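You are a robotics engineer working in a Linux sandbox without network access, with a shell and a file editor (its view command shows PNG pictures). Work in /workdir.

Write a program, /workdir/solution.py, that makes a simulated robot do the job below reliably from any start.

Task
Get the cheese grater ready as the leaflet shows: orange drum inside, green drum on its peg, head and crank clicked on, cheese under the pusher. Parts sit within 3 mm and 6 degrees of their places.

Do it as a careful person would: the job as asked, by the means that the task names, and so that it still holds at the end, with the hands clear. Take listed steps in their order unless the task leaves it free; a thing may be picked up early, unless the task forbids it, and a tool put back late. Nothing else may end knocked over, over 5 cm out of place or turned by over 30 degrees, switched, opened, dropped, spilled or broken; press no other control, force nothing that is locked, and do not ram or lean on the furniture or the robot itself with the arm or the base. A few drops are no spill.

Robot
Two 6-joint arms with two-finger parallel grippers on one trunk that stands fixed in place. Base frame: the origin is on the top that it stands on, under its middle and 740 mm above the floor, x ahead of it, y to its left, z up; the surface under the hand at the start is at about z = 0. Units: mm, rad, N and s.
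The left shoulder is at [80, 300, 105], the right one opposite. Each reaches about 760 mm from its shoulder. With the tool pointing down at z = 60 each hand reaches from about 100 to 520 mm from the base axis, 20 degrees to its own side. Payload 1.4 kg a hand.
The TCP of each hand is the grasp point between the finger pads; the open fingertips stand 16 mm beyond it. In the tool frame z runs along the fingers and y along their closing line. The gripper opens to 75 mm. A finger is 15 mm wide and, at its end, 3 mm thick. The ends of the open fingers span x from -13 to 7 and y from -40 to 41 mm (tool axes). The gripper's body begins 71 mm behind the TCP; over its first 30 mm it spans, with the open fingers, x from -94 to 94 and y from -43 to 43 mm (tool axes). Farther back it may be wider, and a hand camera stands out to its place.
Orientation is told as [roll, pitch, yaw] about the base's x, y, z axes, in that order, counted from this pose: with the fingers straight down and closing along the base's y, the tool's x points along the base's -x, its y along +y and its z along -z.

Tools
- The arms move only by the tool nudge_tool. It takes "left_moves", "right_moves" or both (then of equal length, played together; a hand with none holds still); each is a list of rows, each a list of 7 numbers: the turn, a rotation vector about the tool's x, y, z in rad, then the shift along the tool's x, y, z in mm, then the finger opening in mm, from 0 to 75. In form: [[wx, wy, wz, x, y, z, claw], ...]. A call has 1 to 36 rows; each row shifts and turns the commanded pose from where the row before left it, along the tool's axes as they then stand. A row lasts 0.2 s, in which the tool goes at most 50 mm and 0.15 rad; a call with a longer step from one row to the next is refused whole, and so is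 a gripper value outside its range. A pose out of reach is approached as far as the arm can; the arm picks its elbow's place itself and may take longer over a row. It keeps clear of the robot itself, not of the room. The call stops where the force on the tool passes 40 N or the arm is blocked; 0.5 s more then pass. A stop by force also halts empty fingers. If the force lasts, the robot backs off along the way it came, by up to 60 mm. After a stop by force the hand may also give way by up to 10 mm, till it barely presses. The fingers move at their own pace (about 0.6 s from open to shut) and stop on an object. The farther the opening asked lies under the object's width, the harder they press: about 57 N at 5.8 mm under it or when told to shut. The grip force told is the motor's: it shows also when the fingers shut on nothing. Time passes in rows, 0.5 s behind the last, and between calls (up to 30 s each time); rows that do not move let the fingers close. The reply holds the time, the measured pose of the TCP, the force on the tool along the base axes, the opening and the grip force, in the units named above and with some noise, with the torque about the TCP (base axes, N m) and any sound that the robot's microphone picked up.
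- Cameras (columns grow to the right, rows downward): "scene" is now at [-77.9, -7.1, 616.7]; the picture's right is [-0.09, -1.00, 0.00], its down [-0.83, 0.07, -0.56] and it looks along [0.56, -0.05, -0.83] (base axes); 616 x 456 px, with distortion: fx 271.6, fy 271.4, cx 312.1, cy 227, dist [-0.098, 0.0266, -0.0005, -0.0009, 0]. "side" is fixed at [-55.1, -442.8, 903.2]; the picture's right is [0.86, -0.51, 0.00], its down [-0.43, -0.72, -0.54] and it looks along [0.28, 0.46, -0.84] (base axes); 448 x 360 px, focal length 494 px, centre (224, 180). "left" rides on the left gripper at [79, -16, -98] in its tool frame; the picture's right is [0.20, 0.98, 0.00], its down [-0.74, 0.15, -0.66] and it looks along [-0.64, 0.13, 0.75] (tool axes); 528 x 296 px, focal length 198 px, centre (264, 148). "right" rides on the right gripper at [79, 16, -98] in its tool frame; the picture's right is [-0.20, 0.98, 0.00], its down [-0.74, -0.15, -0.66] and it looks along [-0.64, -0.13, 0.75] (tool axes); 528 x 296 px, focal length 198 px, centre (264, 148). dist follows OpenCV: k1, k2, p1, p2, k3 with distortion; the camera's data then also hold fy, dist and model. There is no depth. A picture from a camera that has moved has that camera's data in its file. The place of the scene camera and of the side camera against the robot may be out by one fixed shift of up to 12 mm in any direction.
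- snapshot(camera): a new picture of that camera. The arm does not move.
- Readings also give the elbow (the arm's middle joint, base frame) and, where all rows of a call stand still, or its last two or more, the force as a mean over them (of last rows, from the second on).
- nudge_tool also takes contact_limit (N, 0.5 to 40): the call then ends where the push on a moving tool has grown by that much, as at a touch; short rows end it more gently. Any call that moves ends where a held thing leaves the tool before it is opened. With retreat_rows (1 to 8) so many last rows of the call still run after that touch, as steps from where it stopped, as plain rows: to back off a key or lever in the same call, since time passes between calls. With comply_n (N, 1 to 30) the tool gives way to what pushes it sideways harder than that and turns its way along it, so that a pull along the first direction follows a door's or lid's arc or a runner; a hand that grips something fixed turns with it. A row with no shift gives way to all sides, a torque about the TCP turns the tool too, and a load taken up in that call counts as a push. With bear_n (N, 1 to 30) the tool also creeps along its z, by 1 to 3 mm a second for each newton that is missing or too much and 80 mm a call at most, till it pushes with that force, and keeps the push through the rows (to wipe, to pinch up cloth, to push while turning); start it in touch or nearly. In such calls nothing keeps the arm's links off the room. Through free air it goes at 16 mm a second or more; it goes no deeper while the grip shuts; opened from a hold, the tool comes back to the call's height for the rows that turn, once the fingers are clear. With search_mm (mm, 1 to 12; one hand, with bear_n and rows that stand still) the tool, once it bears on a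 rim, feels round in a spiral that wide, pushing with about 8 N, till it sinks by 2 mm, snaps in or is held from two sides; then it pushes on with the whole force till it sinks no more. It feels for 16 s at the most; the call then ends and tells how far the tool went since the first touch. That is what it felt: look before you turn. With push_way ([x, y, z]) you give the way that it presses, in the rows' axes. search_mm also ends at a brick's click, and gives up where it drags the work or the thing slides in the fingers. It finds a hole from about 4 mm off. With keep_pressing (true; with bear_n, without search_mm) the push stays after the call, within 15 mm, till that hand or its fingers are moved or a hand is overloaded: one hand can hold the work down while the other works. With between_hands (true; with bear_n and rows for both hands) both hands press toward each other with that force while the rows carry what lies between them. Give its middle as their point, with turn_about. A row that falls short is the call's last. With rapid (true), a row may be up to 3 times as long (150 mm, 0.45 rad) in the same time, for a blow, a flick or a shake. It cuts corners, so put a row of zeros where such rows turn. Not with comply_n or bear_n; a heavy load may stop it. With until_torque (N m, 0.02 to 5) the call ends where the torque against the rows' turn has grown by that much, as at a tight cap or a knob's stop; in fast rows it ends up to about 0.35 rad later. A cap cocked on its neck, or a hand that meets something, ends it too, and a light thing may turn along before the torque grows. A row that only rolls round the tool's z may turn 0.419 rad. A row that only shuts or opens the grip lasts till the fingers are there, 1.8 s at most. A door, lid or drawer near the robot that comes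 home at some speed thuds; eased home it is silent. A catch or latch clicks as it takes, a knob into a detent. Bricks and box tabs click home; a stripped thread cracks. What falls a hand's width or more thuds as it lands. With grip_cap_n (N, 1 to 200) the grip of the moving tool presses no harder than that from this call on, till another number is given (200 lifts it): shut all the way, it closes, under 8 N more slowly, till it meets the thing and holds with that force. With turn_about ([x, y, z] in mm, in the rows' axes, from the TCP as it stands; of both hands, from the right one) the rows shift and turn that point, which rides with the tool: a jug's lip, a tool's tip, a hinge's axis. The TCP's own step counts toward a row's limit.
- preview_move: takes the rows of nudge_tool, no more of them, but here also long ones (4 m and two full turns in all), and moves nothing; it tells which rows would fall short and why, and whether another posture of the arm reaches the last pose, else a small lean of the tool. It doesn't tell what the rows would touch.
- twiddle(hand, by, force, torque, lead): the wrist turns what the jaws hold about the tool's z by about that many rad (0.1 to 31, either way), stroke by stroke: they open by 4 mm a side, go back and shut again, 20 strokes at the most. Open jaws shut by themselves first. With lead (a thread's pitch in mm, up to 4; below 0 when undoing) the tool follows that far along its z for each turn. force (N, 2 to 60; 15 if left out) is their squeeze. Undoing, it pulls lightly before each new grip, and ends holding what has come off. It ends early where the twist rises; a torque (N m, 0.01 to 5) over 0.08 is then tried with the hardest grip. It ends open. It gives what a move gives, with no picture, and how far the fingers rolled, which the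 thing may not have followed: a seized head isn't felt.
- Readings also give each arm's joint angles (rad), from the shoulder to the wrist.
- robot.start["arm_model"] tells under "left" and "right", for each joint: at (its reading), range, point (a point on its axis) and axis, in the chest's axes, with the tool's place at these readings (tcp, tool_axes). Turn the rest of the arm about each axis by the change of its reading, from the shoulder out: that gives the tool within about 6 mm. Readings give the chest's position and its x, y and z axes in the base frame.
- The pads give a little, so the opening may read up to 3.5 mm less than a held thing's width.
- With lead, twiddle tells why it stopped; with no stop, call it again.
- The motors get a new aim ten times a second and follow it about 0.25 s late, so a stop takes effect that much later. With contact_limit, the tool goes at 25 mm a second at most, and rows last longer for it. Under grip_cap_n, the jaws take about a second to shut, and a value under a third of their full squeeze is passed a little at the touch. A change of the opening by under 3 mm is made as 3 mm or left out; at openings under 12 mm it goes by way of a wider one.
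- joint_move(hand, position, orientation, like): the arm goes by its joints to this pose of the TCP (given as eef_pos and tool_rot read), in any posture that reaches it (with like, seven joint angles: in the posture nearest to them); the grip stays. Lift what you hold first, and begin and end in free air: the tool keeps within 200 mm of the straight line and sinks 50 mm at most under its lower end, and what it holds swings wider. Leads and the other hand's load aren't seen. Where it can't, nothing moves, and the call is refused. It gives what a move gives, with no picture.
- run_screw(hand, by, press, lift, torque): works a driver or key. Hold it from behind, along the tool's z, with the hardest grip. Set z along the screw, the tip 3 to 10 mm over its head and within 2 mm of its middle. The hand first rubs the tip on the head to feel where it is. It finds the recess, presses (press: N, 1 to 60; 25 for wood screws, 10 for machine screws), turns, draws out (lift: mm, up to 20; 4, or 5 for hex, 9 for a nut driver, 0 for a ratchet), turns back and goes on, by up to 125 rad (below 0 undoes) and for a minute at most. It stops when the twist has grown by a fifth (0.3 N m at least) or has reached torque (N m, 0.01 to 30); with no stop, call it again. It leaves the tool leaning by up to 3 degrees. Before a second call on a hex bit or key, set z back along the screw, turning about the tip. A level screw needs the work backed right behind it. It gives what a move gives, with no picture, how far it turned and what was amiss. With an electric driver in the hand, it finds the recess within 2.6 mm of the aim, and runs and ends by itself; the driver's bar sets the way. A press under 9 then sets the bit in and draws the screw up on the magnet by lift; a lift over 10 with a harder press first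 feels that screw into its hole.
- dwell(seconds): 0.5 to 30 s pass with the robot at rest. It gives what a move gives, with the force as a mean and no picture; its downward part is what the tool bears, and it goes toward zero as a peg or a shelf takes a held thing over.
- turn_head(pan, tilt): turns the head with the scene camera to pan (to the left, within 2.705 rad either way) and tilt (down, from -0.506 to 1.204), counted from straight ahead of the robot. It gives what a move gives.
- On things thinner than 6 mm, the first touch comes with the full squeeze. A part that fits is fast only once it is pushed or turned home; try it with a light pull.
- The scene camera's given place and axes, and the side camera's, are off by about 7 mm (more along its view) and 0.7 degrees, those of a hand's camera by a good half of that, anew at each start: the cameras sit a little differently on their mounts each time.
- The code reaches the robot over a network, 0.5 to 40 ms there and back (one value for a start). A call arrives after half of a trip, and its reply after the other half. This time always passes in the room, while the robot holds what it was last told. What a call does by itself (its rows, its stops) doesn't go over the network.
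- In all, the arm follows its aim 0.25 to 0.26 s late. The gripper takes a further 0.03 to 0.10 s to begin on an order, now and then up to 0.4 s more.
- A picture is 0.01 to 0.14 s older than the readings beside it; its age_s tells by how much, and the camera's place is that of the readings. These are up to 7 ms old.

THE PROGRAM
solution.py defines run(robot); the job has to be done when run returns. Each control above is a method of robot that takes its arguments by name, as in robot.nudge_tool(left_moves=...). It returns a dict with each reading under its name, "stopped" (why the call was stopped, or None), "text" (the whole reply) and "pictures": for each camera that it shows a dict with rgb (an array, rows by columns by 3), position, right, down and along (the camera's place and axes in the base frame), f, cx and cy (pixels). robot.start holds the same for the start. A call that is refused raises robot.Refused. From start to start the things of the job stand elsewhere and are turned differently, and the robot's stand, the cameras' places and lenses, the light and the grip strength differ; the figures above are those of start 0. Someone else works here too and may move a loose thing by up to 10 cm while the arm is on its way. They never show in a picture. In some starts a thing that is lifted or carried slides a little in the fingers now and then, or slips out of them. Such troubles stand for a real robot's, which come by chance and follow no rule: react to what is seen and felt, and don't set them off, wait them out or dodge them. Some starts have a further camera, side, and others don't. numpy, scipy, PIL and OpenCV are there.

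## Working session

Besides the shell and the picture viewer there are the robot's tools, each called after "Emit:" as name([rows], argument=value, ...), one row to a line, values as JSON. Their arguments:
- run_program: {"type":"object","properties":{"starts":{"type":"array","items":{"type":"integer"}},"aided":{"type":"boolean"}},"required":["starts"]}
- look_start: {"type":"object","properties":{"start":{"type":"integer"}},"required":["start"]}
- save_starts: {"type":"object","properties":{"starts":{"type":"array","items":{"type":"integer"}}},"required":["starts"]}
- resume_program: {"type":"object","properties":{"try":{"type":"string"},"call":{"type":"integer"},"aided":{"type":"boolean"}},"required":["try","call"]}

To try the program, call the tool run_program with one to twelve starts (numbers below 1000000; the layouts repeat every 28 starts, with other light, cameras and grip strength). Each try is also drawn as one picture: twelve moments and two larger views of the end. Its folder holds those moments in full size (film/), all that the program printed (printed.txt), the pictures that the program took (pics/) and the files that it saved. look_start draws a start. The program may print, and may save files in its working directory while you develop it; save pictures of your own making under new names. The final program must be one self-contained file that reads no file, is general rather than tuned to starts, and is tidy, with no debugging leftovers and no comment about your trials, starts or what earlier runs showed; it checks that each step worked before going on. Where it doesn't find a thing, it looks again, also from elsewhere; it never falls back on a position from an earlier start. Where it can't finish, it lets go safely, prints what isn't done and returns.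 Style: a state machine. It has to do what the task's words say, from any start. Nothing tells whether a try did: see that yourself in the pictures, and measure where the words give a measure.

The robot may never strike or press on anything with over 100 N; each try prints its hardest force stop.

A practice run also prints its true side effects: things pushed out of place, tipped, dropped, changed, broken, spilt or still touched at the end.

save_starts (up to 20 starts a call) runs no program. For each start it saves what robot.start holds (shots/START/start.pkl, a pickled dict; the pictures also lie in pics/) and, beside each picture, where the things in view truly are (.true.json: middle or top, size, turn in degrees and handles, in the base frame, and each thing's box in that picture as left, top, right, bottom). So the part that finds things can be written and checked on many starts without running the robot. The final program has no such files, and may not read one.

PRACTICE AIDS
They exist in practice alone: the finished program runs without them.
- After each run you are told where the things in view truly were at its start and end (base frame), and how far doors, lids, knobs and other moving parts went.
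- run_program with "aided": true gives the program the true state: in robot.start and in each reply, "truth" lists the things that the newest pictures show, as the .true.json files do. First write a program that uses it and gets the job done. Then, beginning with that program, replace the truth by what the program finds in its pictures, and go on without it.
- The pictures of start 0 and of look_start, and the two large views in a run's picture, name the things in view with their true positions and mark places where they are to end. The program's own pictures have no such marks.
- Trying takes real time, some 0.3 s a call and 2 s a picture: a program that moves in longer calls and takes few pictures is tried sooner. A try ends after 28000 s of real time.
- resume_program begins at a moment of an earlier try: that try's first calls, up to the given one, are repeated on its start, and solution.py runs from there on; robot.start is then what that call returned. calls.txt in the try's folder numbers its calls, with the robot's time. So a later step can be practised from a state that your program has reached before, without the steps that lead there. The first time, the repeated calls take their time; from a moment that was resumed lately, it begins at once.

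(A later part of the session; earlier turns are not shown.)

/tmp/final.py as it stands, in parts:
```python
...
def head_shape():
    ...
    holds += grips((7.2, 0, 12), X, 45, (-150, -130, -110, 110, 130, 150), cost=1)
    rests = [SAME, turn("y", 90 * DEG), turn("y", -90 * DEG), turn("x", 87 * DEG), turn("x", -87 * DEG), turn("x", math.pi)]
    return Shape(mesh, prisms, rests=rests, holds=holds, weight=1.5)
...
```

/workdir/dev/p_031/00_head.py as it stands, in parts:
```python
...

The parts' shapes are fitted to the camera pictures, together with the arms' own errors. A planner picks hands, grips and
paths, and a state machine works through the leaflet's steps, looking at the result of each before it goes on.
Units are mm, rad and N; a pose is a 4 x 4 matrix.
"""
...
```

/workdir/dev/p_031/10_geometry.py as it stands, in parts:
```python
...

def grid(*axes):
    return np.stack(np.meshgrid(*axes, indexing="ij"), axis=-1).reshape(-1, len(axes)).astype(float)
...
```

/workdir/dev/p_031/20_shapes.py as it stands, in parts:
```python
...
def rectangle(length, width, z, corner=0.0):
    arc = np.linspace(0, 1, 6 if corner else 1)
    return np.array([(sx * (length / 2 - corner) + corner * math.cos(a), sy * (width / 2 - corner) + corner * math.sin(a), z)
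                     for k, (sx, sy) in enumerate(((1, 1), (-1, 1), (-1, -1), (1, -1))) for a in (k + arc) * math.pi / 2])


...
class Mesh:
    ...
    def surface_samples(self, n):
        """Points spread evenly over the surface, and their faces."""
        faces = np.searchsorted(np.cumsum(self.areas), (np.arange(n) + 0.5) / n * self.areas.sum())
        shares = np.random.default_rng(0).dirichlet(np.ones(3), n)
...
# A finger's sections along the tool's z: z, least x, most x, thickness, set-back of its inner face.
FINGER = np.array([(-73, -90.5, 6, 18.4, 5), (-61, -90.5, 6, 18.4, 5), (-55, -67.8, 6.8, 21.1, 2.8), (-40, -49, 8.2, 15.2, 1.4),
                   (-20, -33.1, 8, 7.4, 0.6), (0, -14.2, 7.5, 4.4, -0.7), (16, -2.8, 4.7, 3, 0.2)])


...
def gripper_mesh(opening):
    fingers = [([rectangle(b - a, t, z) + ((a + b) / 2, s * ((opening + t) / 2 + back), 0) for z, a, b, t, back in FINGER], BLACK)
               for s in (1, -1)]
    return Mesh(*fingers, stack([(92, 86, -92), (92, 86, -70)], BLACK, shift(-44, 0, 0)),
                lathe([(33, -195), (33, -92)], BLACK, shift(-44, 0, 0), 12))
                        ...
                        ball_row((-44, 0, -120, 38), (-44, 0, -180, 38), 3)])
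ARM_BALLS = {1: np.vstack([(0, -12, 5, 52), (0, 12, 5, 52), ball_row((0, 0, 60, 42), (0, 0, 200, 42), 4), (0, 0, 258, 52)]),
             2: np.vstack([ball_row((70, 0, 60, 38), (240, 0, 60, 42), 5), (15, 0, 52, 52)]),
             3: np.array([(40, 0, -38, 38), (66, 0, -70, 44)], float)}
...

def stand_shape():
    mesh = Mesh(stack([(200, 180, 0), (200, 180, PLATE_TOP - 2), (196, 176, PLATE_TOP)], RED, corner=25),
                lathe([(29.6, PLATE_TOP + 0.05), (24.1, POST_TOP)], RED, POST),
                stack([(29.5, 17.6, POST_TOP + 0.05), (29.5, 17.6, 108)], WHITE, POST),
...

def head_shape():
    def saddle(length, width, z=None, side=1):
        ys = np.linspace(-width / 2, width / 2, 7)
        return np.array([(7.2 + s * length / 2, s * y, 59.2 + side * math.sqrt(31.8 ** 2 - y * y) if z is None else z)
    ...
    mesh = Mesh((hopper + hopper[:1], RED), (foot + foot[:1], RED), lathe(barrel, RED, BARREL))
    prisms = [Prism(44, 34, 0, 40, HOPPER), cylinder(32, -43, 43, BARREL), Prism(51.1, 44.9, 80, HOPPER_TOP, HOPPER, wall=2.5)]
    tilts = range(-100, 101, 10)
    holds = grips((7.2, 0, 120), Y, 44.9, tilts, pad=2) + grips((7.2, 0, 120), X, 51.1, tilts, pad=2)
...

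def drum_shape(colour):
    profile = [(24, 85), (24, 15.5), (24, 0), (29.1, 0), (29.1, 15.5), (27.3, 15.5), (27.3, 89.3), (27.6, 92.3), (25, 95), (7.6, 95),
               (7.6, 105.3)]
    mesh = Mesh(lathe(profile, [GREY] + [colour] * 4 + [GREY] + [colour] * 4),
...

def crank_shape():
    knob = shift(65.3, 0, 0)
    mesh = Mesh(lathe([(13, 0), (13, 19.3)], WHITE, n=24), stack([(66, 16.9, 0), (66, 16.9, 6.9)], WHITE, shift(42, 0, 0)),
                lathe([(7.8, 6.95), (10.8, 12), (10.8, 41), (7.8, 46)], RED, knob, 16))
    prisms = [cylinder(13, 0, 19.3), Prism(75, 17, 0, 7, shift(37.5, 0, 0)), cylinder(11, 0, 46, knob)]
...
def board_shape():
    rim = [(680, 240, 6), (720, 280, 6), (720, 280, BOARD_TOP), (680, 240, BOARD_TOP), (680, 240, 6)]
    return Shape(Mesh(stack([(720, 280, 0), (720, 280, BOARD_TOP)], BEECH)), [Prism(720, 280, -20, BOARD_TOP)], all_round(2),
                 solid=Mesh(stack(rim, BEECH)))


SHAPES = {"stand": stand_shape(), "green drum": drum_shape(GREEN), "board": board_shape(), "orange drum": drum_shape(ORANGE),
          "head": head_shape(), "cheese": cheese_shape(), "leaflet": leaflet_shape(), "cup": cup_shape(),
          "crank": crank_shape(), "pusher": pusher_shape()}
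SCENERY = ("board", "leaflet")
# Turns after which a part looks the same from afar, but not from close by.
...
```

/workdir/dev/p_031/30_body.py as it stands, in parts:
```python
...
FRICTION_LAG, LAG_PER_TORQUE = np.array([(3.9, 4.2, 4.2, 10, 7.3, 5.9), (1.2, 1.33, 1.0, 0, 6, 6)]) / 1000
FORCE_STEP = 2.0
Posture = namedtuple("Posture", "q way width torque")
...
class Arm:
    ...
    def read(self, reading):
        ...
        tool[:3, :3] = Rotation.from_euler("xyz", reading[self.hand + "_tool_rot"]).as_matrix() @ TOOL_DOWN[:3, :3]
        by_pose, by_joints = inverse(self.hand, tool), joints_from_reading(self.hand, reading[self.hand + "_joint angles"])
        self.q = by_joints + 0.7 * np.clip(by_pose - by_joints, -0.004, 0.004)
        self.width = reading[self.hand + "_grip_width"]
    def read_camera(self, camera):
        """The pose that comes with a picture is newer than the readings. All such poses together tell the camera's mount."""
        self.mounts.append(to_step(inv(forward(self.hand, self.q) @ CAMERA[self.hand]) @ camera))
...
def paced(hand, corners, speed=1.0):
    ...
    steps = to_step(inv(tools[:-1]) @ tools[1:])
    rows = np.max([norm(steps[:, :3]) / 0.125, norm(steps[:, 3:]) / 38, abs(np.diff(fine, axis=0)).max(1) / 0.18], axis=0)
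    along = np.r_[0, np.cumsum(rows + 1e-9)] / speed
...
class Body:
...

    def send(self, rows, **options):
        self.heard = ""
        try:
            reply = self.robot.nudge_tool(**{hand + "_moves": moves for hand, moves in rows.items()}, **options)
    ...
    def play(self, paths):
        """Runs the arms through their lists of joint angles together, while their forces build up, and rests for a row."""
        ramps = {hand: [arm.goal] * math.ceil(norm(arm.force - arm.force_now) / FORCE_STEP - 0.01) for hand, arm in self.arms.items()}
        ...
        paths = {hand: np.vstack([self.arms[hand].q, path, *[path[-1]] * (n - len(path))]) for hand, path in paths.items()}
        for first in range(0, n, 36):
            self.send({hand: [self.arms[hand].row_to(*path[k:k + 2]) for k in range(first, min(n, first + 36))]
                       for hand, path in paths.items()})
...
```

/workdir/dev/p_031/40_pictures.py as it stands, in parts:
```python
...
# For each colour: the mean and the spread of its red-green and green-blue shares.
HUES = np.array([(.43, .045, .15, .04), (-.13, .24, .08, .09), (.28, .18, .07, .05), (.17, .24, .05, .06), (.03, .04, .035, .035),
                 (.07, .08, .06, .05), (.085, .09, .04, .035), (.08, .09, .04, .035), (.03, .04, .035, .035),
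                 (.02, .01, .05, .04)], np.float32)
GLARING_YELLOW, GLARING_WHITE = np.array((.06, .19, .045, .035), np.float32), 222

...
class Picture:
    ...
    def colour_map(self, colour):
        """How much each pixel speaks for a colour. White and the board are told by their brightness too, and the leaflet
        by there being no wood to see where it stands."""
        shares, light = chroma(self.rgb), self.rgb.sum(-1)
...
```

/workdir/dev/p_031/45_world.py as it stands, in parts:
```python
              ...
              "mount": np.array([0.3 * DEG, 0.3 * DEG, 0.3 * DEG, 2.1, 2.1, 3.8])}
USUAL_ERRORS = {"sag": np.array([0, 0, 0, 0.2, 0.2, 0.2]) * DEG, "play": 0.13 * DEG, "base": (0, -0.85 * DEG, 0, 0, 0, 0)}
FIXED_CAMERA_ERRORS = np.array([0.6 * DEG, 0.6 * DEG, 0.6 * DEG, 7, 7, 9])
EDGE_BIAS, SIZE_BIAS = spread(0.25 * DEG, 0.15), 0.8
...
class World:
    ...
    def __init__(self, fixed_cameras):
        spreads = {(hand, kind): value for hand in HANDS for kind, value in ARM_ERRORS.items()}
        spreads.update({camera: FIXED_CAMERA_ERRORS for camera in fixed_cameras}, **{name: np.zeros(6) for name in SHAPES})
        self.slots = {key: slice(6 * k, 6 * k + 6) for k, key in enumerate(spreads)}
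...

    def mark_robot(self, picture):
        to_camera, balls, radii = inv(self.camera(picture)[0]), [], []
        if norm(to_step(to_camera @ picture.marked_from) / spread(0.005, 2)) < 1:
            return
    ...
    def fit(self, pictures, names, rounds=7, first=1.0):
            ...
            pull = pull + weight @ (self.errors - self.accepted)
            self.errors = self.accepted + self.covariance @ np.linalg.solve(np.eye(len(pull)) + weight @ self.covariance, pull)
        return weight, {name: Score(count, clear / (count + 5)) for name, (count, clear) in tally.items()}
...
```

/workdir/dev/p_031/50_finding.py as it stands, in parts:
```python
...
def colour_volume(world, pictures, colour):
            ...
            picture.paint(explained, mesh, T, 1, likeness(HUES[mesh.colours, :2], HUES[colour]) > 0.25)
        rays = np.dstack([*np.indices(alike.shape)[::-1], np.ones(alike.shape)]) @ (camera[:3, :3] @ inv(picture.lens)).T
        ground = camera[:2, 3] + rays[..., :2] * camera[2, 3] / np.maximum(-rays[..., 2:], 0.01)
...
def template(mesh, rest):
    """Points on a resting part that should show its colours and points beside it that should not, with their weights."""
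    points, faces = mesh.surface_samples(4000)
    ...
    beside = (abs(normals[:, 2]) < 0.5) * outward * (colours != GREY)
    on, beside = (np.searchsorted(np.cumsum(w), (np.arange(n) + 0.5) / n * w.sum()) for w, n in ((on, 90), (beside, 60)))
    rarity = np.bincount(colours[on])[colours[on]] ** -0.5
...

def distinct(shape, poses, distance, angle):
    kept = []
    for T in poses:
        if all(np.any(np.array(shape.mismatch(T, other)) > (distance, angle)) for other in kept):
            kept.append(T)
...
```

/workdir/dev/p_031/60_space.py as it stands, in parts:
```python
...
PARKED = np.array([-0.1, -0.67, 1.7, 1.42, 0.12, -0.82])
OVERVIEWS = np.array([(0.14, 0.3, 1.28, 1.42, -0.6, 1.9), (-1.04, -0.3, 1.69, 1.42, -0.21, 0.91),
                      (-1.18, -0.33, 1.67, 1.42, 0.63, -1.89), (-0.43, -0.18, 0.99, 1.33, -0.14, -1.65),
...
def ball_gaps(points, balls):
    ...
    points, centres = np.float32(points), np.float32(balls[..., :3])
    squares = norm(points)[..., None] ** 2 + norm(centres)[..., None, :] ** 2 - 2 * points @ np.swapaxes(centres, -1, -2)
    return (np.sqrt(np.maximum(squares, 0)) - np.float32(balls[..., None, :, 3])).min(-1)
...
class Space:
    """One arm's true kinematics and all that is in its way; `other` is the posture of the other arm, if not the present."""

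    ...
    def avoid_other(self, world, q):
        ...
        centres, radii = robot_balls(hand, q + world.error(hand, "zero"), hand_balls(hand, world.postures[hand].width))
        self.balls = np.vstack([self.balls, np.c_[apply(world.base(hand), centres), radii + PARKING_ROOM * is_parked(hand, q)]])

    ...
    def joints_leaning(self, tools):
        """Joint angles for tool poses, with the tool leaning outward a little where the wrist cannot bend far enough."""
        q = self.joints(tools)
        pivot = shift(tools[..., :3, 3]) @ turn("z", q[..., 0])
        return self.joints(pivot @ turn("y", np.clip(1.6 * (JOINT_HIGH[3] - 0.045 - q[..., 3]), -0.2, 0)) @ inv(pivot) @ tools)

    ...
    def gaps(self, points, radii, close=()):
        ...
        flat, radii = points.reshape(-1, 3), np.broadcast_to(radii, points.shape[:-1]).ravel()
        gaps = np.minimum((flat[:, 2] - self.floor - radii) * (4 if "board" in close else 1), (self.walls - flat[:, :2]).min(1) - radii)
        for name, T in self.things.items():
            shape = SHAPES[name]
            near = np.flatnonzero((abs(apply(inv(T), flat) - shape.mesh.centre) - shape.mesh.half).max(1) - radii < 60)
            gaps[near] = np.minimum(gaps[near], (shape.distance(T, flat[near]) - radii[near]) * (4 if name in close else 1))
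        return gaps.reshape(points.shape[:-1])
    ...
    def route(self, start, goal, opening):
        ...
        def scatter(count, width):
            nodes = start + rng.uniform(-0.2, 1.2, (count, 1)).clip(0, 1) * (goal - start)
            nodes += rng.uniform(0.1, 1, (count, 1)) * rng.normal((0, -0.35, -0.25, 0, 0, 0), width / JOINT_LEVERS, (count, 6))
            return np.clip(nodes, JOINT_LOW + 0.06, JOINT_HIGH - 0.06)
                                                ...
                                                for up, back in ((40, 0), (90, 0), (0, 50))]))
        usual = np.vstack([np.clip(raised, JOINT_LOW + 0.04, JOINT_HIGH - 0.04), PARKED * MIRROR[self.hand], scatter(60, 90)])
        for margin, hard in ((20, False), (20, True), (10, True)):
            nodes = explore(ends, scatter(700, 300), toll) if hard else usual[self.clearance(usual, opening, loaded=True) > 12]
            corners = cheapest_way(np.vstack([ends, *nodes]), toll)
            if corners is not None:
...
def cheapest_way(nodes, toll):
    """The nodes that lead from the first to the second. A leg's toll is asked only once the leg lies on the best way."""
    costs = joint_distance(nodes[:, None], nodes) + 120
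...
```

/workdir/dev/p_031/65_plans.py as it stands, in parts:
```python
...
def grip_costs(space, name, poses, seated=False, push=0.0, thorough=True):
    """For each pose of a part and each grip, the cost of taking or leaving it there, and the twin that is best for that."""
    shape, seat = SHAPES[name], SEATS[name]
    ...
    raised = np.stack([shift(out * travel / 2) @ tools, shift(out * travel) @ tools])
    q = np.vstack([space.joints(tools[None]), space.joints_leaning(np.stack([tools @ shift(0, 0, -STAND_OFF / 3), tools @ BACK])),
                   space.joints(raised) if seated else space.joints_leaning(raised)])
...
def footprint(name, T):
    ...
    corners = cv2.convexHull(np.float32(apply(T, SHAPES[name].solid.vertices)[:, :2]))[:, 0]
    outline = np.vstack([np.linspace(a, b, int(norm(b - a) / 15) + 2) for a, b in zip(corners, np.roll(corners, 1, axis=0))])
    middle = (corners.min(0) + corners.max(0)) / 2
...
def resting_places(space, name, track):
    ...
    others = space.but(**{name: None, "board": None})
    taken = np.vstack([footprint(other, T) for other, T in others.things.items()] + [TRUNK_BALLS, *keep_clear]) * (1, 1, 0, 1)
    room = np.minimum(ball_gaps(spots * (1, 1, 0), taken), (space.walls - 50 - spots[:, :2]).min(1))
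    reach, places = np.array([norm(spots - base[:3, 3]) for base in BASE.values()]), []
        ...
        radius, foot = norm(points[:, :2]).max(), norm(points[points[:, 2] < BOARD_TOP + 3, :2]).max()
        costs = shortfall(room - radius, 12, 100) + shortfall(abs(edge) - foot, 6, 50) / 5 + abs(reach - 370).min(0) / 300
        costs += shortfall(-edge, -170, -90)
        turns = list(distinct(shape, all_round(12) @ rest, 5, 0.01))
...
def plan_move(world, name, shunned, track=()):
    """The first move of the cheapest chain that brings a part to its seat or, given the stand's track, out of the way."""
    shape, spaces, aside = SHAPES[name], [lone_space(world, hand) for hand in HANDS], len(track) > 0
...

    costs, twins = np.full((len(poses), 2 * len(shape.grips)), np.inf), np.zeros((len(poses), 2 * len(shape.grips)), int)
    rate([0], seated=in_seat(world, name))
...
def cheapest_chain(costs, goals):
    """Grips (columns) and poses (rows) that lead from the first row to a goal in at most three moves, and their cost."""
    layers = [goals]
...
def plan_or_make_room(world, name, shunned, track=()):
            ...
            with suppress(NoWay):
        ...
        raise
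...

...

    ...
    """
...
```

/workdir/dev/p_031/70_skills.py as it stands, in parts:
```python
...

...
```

```bash
cd /workdir/dev; cat > e3.py <<'E'
from ed import *
sub('00','''The parts' shapes are fitted to the camera pictures, together with the arms' own errors. A planner picks hands, grips and
paths, and a state machine works through the leaflet's steps, looking at the result of each before it goes on.
''','''The parts' shapes are fitted to the camera pictures, together with the arms' own errors. A planner picks hands, grips
and paths, and a state machine (Job, at the end) works through the leaflet's steps, checking each before it goes on.
''')
sub('20','''    arc = np.linspace(0, 1, 6 if corner else 1)
    return np.array([(sx * (length / 2 - corner) + corner * math.cos(a), sy * (width / 2 - corner) + corner * math.sin(a), z)
                     for k, (sx, sy) in enumerate(((1, 1), (-1, 1), (-1, -1), (1, -1))) for a in (k + arc) * math.pi / 2])
''','''    arc, a, b = np.linspace(0, 1, 6 if corner else 1), length / 2 - corner, width / 2 - corner
    return np.array([(x + corner * math.cos(angle), y + corner * math.sin(angle), z)
                     for k, (x, y) in enumerate(((a, b), (-a, b), (-a, -b), (a, -b)))
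                     for angle in (k + arc) * math.pi / 2])
''')
between('20','FINGER = np.array','\n\n\n@lru','''FINGER = np.array([(-73, -90.5, 6, 18.4, 5), (-61, -90.5, 6, 18.4, 5), (-55, -67.8, 6.8, 21.1, 2.8),
                   (-40, -49, 8.2, 15.2, 1.4), (-20, -33.1, 8, 7.4, 0.6), (0, -14.2, 7.5, 4.4, -0.7),
                   (16, -2.8, 4.7, 3, 0.2)])''')
between('20','    fingers = [([rectangle(b - a','    return Mesh(*fingers','''    fingers = [([rectangle(b - a, t, z) + ((a + b) / 2, s * ((opening + t) / 2 + back), 0)
                 for z, a, b, t, back in FINGER], BLACK) for s in (1, -1)]
''')
sub('20','''ball_row((0, 0, 60, 42), (0, 0, 200, 42), 4), (0, 0, 258, 52)]),''','''ball_row((0, 0, 60, 42), (0, 0, 200, 42), 4),
                           (0, 0, 258, 52)]),''')
sub('20','''cylinder(32, -43, 43, BARREL), Prism(51.1''','''cylinder(32, -43, 43, BARREL),
              Prism(51.1''')
sub('20','''(27.6, 92.3), (25, 95), (7.6, 95),
               (7.6, 105.3)]''','''(27.6, 92.3),
               (25, 95), (7.6, 95), (7.6, 105.3)]''')
sub('20','''WHITE, n=24), stack([(66''','''WHITE, n=24),
                stack([(66''')
sub('20','''BOARD_TOP)], all_round(2),
                 solid=''','''BOARD_TOP)],
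                 all_round(2), solid=''')
between('20','SHAPES = {','SCENERY =','''SHAPES = {"stand": stand_shape(), "green drum": drum_shape(GREEN), "board": board_shape(),
          "orange drum": drum_shape(ORANGE), "head": head_shape(), "cheese": cheese_shape(), "leaflet": leaflet_shape(),
          "cup": cup_shape(), "crank": crank_shape(), "pusher": pusher_shape()}
''')
sub('20','def stand_shape():\n','def stand_shape():\n    """A plate with the post for the head and the peg for the spare drum. It is carried by the post."""\n')
sub('20','def head_shape():\n','def head_shape():\n    """A level barrel, open toward -x, between the hopper above and the socket for the post below."""\n')
sub('20','def drum_shape(colour):\n','def drum_shape(colour):\n    """A drum standing on its open end, with its axle on top."""\n')
sub('20','def crank_shape():\n','def crank_shape():\n    """The hub, whose socket faces down, and the arm with its knob."""\n')
sub('30','''        by_pose, by_joints = inverse(self.hand, tool), joints_from_reading(self.hand, reading[self.hand + "_joint angles"])
        self.q = by_joints + 0.7 * np.clip(by_pose - by_joints, -0.004, 0.004)''','''        by_joints = joints_from_reading(self.hand, reading[self.hand + "_joint angles"])
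        self.q = by_joints + 0.7 * np.clip(inverse(self.hand, tool) - by_joints, -0.004, 0.004)''')
sub('30','''"""The pose that comes with a picture is newer than the readings. All such poses together tell the camera's mount."""''','''"""The pose that comes with a picture is newer than the readings. All of them together tell the mount."""''')
sub('30','''    rows = np.max([norm(steps[:, :3]) / 0.125, norm(steps[:, 3:]) / 38, abs(np.diff(fine, axis=0)).max(1) / 0.18], axis=0)''','''    turned, shifted, bent = norm(steps[:, :3]), norm(steps[:, 3:]), abs(np.diff(fine, axis=0)).max(1)
    rows = np.max([turned / 0.125, shifted / 38, bent / 0.18], axis=0)''')
between('30','''        """Runs the arms through their lists''','''        for first in range(0, n, 36)''','''        """Runs the arms through their lists of joint angles together, while their forces build up, and rests a row."""
        ramps = {hand: [arm.goal] * math.ceil(norm(arm.force - arm.force_now) / FORCE_STEP - 0.01)
                 for hand, arm in self.arms.items()}
        n = max(map(len, [*paths.values(), *ramps.values()])) + 1
        paths = {hand: np.vstack([self.arms[hand].q, path, *[path[-1]] * (n - len(path))])
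                 for hand, path in {**ramps, **paths}.items() if len(path)}
''')
sub('30','''        for first in range(0, n, 36):
            self.send({hand: [self.arms[hand].row_to(*path[k:k + 2]) for k in range(first, min(n, first + 36))]''','''        for first in range(0, n, MOST_ROWS):
            self.send({hand: [self.arms[hand].row_to(*path[k:k + 2]) for k in range(first, min(n, first + MOST_ROWS))]''')
sub('30','FORCE_STEP = 2.0','FORCE_STEP, MOST_ROWS = 2.0, 36')
sub('30','''    def send(self, rows, **options):
''','''    def send(self, rows, **options):
        """One call of nudge_tool. Raises Stopped if it was cut short."""
''')
between('40','HUES = np.array','GLARING_YELLOW','''HUES = np.array([(.43, .045, .15, .04), (-.13, .24, .08, .09), (.28, .18, .07, .05), (.17, .24, .05, .06),
                 (.03, .04, .035, .035), (.07, .08, .06, .05), (.085, .09, .04, .035), (.08, .09, .04, .035),
                 (.03, .04, .035, .035), (.02, .01, .05, .04)], np.float32)
''')
sub('40','''brightness too, and the leaflet
        by there''','''brightness too, and the
        leaflet by there''')
sub('45','''"play": 0.13 * DEG, "base"''','''"play": 0.13 * DEG,
                "base"''')
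sub('45','''for camera in fixed_cameras}, **{name: np.zeros(6) for name in SHAPES})''','''for camera in fixed_cameras})
        spreads.update({name: np.zeros(6) for name in SHAPES})''')
sub('45','''            self.errors = self.accepted + self.covariance @ np.linalg.solve(np.eye(len(pull)) + weight @ self.covariance, pull)''','''            step = self.covariance @ np.linalg.solve(np.eye(len(pull)) + weight @ self.covariance, pull)
            self.errors = self.accepted + step''')
sub('45','''    def mark_robot(self, picture):
''','''    def mark_robot(self, picture):
        """Has a picture note where the robot blocks its view, unless that is still up to date."""
''')
sub('50','''        rays = np.dstack([*np.indices(alike.shape)[::-1], np.ones(alike.shape)]) @ (camera[:3, :3] @ inv(picture.lens)).T''','''        pixels = np.dstack([*np.indices(alike.shape)[::-1], np.ones(alike.shape)])
        rays = pixels @ (camera[:3, :3] @ inv(picture.lens)).T''')
sub('50','''beside it that should not, with their weights."""''','''beside it that should not, with weights."""''')
between('50','''    on, beside = (np.searchsorted''','\n\n\ndef distinct','''    on, beside = pick_evenly(on, 90), pick_evenly(beside, 60)
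    rarity = np.bincount(colours[on])[colours[on]] ** -0.5
    return (np.vstack([points[on] - 2 * normals[on], points[beside] + 12 * normals[beside]]),
            colours[np.r_[on, beside]], np.r_[rarity / rarity.sum(), np.full(60, -0.7 / 60)])''')
sub('20','''        faces = np.searchsorted(np.cumsum(self.areas), (np.arange(n) + 0.5) / n * self.areas.sum())''','''        faces = pick_evenly(self.areas, n)''')
sub('10','''def grid(*axes):''','''def pick_evenly(weights, n):
    """n indices, each as often as its weight asks."""
    return np.searchsorted(np.cumsum(weights), (np.arange(n) + 0.5) / n * weights.sum())


def grid(*axes):''')
sub('60','''    squares = norm(points)[..., None] ** 2 + norm(centres)[..., None, :] ** 2 - 2 * points @ np.swapaxes(centres, -1, -2)''','''    squares = (norm(points)[..., None] ** 2 + norm(centres)[..., None, :] ** 2
               - 2 * points @ np.swapaxes(centres, -1, -2))''')
sub('60','''`other` is the posture of the other arm, if not the present."""''','''`other` is the other arm's posture, if not as now."""''')
sub('60','''        self.balls = np.vstack([self.balls, np.c_[apply(world.base(hand), centres), radii + PARKING_ROOM * is_parked(hand, q)]])''','''        radii = radii + PARKING_ROOM * is_parked(hand, q)
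        self.balls = np.vstack([self.balls, np.c_[apply(world.base(hand), centres), radii]])''')
sub('60','''with the tool leaning outward a little where the wrist cannot bend far enough."""''','''with the tool leaning outward where the wrist cannot bend far enough."""''')
sub('60','''        return self.joints(pivot @ turn("y", np.clip(1.6 * (JOINT_HIGH[3] - 0.045 - q[..., 3]), -0.2, 0)) @ inv(pivot) @ tools)''','''        lean = np.clip(1.6 * (JOINT_HIGH[3] - 0.045 - q[..., 3]), -0.2, 0)
        return self.joints(pivot @ turn("y", lean) @ inv(pivot) @ tools)''')
sub('60','''        gaps = np.minimum((flat[:, 2] - self.floor - radii) * (4 if "board" in close else 1), (self.walls - flat[:, :2]).min(1) - radii)''','''        gaps = np.minimum((flat[:, 2] - self.floor - radii) * (4 if "board" in close else 1),
                          (self.walls - flat[:, :2]).min(1) - radii)''')
sub('60','''            gaps[near] = np.minimum(gaps[near], (shape.distance(T, flat[near]) - radii[near]) * (4 if name in close else 1))''','''            room = shape.distance(T, flat[near]) - radii[near]
            gaps[near] = np.minimum(gaps[near], room * (4 if name in close else 1))''')
sub('60','''            nodes += rng.uniform(0.1, 1, (count, 1)) * rng.normal((0, -0.35, -0.25, 0, 0, 0), width / JOINT_LEVERS, (count, 6))''','''            nodes += rng.uniform(0.1, 1, (count, 1)) * rng.normal(UPWARD, width / JOINT_LEVERS, (count, 6))''')
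sub('60','''OVERVIEWS = np.array''','''UPWARD = np.array([0, -0.35, -0.25, 0, 0, 0])
OVERVIEWS = np.array''')
between('60','''        usual = np.vstack([np.clip(raised''','''            corners = cheapest_way''','''        raised = np.clip(raised, JOINT_LOW + 0.04, JOINT_HIGH - 0.04)
        usual = np.vstack([raised, PARKED * MIRROR[self.hand], scatter(60, 90)])
        usual = usual[self.clearance(usual, opening, loaded=True) > 12]
        for margin, hard in ((20, False), (20, True), (10, True)):
            nodes = explore(ends, scatter(700, 300), toll) if hard else usual
''')
sub('60','''A leg's toll is asked only once the leg lies on the best way."""''','''A leg's toll is asked only once it lies on the best way."""''')
sub('65','''the cost of taking or leaving it there, and the twin that is best for that."""''','''the cost of taking or leaving it there, and the best twin for that."""''')
sub('65','''    q = np.vstack([space.joints(tools[None]), space.joints_leaning(np.stack([tools @ shift(0, 0, -STAND_OFF / 3), tools @ BACK])),''','''    backed = np.stack([tools @ shift(0, 0, -STAND_OFF / 3), tools @ BACK])
    q = np.vstack([space.joints(tools[None]), space.joints_leaning(backed),''')
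sub('65','''    outline = np.vstack([np.linspace(a, b, int(norm(b - a) / 15) + 2) for a, b in zip(corners, np.roll(corners, 1, axis=0))])''','''    sides = zip(corners, np.roll(corners, 1, axis=0))
    outline = np.vstack([np.linspace(a, b, int(norm(b - a) / 15) + 2) for a, b in sides])''')
sub('65','''    taken = np.vstack([footprint(other, T) for other, T in others.things.items()] + [TRUNK_BALLS, *keep_clear]) * (1, 1, 0, 1)
    room = np.minimum(ball_gaps(spots * (1, 1, 0), taken),''','''    taken = np.vstack([footprint(other, T) for other, T in others.things.items()] + [TRUNK_BALLS, *keep_clear])
    room = np.minimum(ball_gaps(spots * (1, 1, 0), taken * (1, 1, 0, 1)),''')
sub('65','''shortfall(abs(edge) - foot, 6, 50) / 5 + abs(reach - 370).min(0) / 300
        costs += shortfall(-edge, -170, -90)''','''shortfall(abs(edge) - foot, 6, 50) / 5
        costs += abs(reach - 370).min(0) / 300 + shortfall(-edge, -170, -90)''')
sub('65','''"""The first move of the cheapest chain that brings a part to its seat or, given the stand's track, out of the way."""''','''"""The first move of the cheapest chain that takes a part to its seat or, given the stand's track, clear of it."""''')
sub('65','''    costs, twins = np.full((len(poses), 2 * len(shape.grips)), np.inf), np.zeros((len(poses), 2 * len(shape.grips)), int)''','''    costs = np.full((len(poses), 2 * len(shape.grips)), np.inf)
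    twins = np.zeros(costs.shape, int)''')
sub('65','''"""Grips (columns) and poses (rows) that lead from the first row to a goal in at most three moves, and their cost."""''','''"""Grips (columns) and poses (rows) that lead from row 0 to a goal in at most three moves, and their cost."""''')
sub('65','''        for other in sorted((other for other in gaps if gaps[other] < 120), key=gaps.get):
            with suppress(NoWay):
                return plan_move(world, other, shunned[other], [world.pose(name), *(track if len(track) else [world.pose("stand")])])''','''        keep_clear = [world.pose(name), *(track if len(track) else [world.pose("stand")])]
        for other in sorted((other for other in gaps if gaps[other] < 120), key=gaps.get):
            with suppress(NoWay):
                return plan_move(world, other, shunned[other], keep_clear)''')
between('65','''    shape, seat = SHAPES[name], place_of(world, name)
    (costs,), (twins,)''','\n\n\ndef plan_view','''    shape, seat, space = SHAPES[name], place_of(world, name), lone_space(world, hand)
    (costs,), (twins,) = grip_costs(space, name, seat[None], seated=True, push=SEATS["crank"].push)
    if costs.min() == np.inf:
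        raise NoWay(f"no way to hold the {name}")
    pose = seat @ shape.twins[twins[costs.argmin()]]
    return Move(name, hand, shape.grips[costs.argmin()], pose, pose, True, costs.min())''')
sub('65','''    cameras = shift(point) @ cameras @ shift(-rng.uniform((-0.25, -0.35, 1), (0.25, 0, 1), (n, 3)) * rng.uniform(150, 320, (n, 1)))''','''    seen_at = rng.uniform((-0.25, -0.35, 1), (0.25, 0, 1), (n, 3)) * rng.uniform(150, 320, (n, 1))
    cameras = shift(point) @ cameras @ shift(-seen_at)''')
sub('65','''"""How ill a pose of the stand suits the arms, which work on the head from both ends. It must be level on the board."""''','''"""How ill a pose of the stand suits the arms, which work on the head from both ends. It must be on the board."""''')
sub('65','''    for x, y, yaw in BEST_SITE + SITE_LEEWAY * grid(np.linspace(-1, 0.8, 10), np.linspace(-1.2, 0.8, 6), (-0.7, 0, 0.7)):''','''    offsets = grid(np.linspace(-1, 0.8, 10), np.linspace(-1.2, 0.8, 6), (-0.7, 0, 0.7))
    for x, y, yaw in BEST_SITE + SITE_LEEWAY * offsets:''')
sub('65','''    ends = np.array([start, track[-1]]) @ poses
    q = np.hstack([space.joints(ends), space.joints(shift(0, 0, STAND_LIFT) @ track @ poses), space.joints_leaning(ends @ BACK)])''','''    ends, carried = np.array([start, track[-1]]) @ poses, shift(0, 0, STAND_LIFT) @ track @ poses
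    q = np.hstack([space.joints(ends), space.joints(carried), space.joints_leaning(ends @ BACK)])''')
sub('65','''    for cost, track in stand_tracks(world):
        gaps = {name: np.array([shape.prisms[0].distance(T, balls[:, :3] * (1, 1, 0) + 20 * Z) - balls[:, 3] for T in track]).min(1)
                for name, balls in outlines.items()}''','''
    def gap_to_plate(T, discs):
        return (shape.prisms[0].distance(T, discs[:, :3] * (1, 1, 0) + 20 * Z) - discs[:, 3]).min()

    for cost, track in stand_tracks(world):
        gaps = {name: np.array([gap_to_plate(T, discs) for T in track]) for name, discs in outlines.items()}''')
sub('70','''            self.doubted |= {name for name in scores.keys() & SEATS if scores[name].count > 40 and scores[name].share < 0.2}''','''            self.doubted |= {name for name, score in scores.items()
                             if name in SEATS and score.count > 40 and score.share < 0.2}''')
sub('70','''        self.play({hand: np.vstack([paced(hand, leg, 0.8 if len(space.load) else 1) for leg in zip(corners, corners[1:])])})''','''        speed = 0.8 if len(space.load) else 1
        self.play({hand: np.vstack([paced(hand, leg, speed) for leg in zip(corners, corners[1:])])})''')
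sub('70','''    def travel(self, hand, q, floor=0.0):
''','''    def travel(self, hand, q, floor=0.0):
        """Takes an arm to a posture by a free way."""
''')
sub('70','''    def send(self, rows, **options):
''','''    def send(self, rows, **options):
        """Moves, and notes whether what the hands hold was heard to click on or to pop off."""
''')
sub('70','''        arm, now = self.arms[hand], self.world.pose(hand)
        step''','''        now = self.world.pose(hand)
        step''')
sub('70','''                q = np.clip(q + rng.normal(size=6) * 40 * min(variant, 1) / JOINT_LEVERS, JOINT_LOW + 0.1, JOINT_HIGH - 0.1)''','''                elsewhere = rng.normal(size=6) * 40 / JOINT_LEVERS if variant else 0
                q = np.clip(q + elsewhere, JOINT_LOW + 0.1, JOINT_HIGH - 0.1)''')
sub('70','''                    world.walls = np.maximum(world.walls, part_balls(name, world.pose(name))[:, :2].max(0) + WALL_MARGIN)''','''                    farthest = apply(world.pose(name), SHAPES[name].mesh.vertices)[:, :2].max(0)
                    world.walls = np.maximum(world.walls, farthest + WALL_MARGIN)''')
sub('70','''            up = way_out(name, place_of(self.world, name)) * (SEATS[name].depth + SEATS[name].lead - standing_out(self.world, name)[1])''','''            distance = SEATS[name].depth + SEATS[name].lead - standing_out(self.world, name)[1]
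            up = way_out(name, place_of(self.world, name)) * distance''')
sub('70','''        touching = space.gaps(apply(shift(np.outer(drops, -Z)) @ self.world.pose(hand), space.load[:, :3]), 0).min(1) < 0''','''        tools = shift(np.outer(drops, -Z)) @ self.world.pose(hand)
        touching = space.gaps(apply(tools, space.load[:, :3]), 0).min(1) < 0''')
sub('70','''            self.arms[hand].force = Z * sum(SHAPES[name].weight for name in self.world.local if self.world.carrier(name) == hand)''','''            held = [name for name in self.world.local if self.world.carrier(name) == hand]
            self.arms[hand].force = Z * sum(SHAPES[name].weight for name in held)''')
sub('70','''        self.play({move.hand: paced(move.hand, self.joints(move.hand, np.array([self.world.pose(move.hand), *tools])), 0.7)})''','''        corners = self.joints(move.hand, np.array([self.world.pose(move.hand), *tools]))
        self.play({move.hand: paced(move.hand, corners, 0.7)})''')
sub('70','''"""Sets the force with which the held part is pushed toward its seat, and with which a bracing hand pushes back."""''','''"""Sets the force with which the held part is pushed toward its seat and a bracing hand pushes back."""''')
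sub('70','''        tip, out = apply(self.world.pose(move.name), SEATS[move.name].tip), way_out(move.name, place_of(self.world, move.name))
        t = np.linspace(0, 1, 34)''','''        tip = apply(self.world.pose(move.name), SEATS[move.name].tip)
        out, t = way_out(move.name, place_of(self.world, move.name)), np.linspace(0, 1, 34)''')
sub('70','''class Worker(Observer):
''','''class Worker(Observer):
    """The robot with its skills: gripping, carrying, fitting and letting go."""

''')
sub('70','''    def insert(self, move, brace):
''','''    def insert(self, move, brace):
        """Lines the held part up and feeds it in, anew if need be, till it is home."""
''')
sub('80','''            tools = [shift(0, 0, z) @ about(T[:3, 3], from_step([*(axis * z / 400), 0, 0, 0])) @ T for z in range(0, 121, 30)]''','''            tools = [about(T[:3, 3], from_step([*(axis * z / 400), 0, 0, z])) @ T for z in range(0, 121, 30)]''')
sub('80','''"""Frees the hands after trouble. A part that is still held goes back to its old place, or else straight down."""''','''"""Frees the hands after trouble. A part that is still held goes back to its old place or straight down."""''')
sub('80','''    def survey(self):
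''','''    def survey(self):
        """Looks the table over. As long as something is missing, each new look is from other places."""
''')
sub('80','''    def take(self):
''','''    def take(self):
        """Grips and lifts the chosen part and checks that it has come along."""
''')
sub('80','''    def set_aside(self):
''','''    def set_aside(self):
        """Puts the held part on the table: the stand at its site, others out of the way or ready for a new grip."""
''')
sub('80','''    def fit(self):
''','''    def fit(self):
        """Puts the held part into its seat, while the other hand watches or holds against the push."""
''')
sub('80','''    def release(self):
''','''    def release(self):
        """Lets go and checks that the part has stayed where it was put."""
''')
E
sleep 1; echo ready
```

```text
ready
```

```bash
cd /workdir/dev; python3 e3.py; cd ..; sed -i 's/turn("x", 87 \* DEG), turn("x", -87 \* DEG), turn("x", math.pi)\]/turn("x", 87 * DEG), turn("x", -87 * DEG),\n             turn("x", math.pi)]/' p/20_shapes.py; awk 'length>120 {print FILENAME":"FNR": "$0}' p/*.py; cat p/*.py > /tmp/final.py; python3 dev/lint.py; cd dev; export OMP_NUM_THREADS=1; timeout 400 python3 fake.py 3 7 8 17 19 20; timeout 170 python3 find2.py '031_start9[34]'
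```

```text
unused ['_']
long Counter({115: 56, 120: 10})
no doc ['__init__', '__init__', '__init__', '__init__', 'run']
3 42s [217, 2179] hea~R0 cup~L0 sta~R0 cupL0 greR0 heaR1 ora~R8 oraL4 craR3 cheR1 pusR1 The grater is ready.
7 42s [232, 2277] cup~R0 pus~L1 sta~R3 cupR0 greR0 hea~R5 heaL2 ora~R9 oraL3 cra~R9 craR7 cheR3 pusL0 The grater is ready.
8 56s [228, 2238] cup~R0 pus~R0 sta~R1 cupR0 greR0 hea~L9 heaR2 ora~L9 ora~L6 oraL2 craR5 cheR1 pusR0 The grater is ready.
17 38s [206, 2059] cupL0 greR0 heaR1 ora~R10 ora~R6 oraL1 cra~R9 craR7 cheR1 pus~L6 pusL2 The grater is ready.
19 52s [216, 2139] cup~R0 sta~R1 cupR0 greR0 hea~L14 heaL5 ora~L9 oraL2 cra~R9 craR7 cheR1 pusL0 The grater is ready.
20 34s [182, 1817] sta~R1 cupL0 greR0 heaL6 ora~L6 oraL3 craR3 cheR1 pusL0 The grater is ready.
031/93 30s sta:82 gre:79 boa:89 ora:65 hea:87 che:92 lea:74 cup:86 cra:86 pus:85 
031/94 36s sta:82 gre:78 boa:86 ora:75 hea:86 che:92 lea:73 cup:88 cra:84 pus:80 
```

```bash
cd /workdir; bash dev/build.sh; cp -r p dev/p_032
```

```text
2345 solution.py
```

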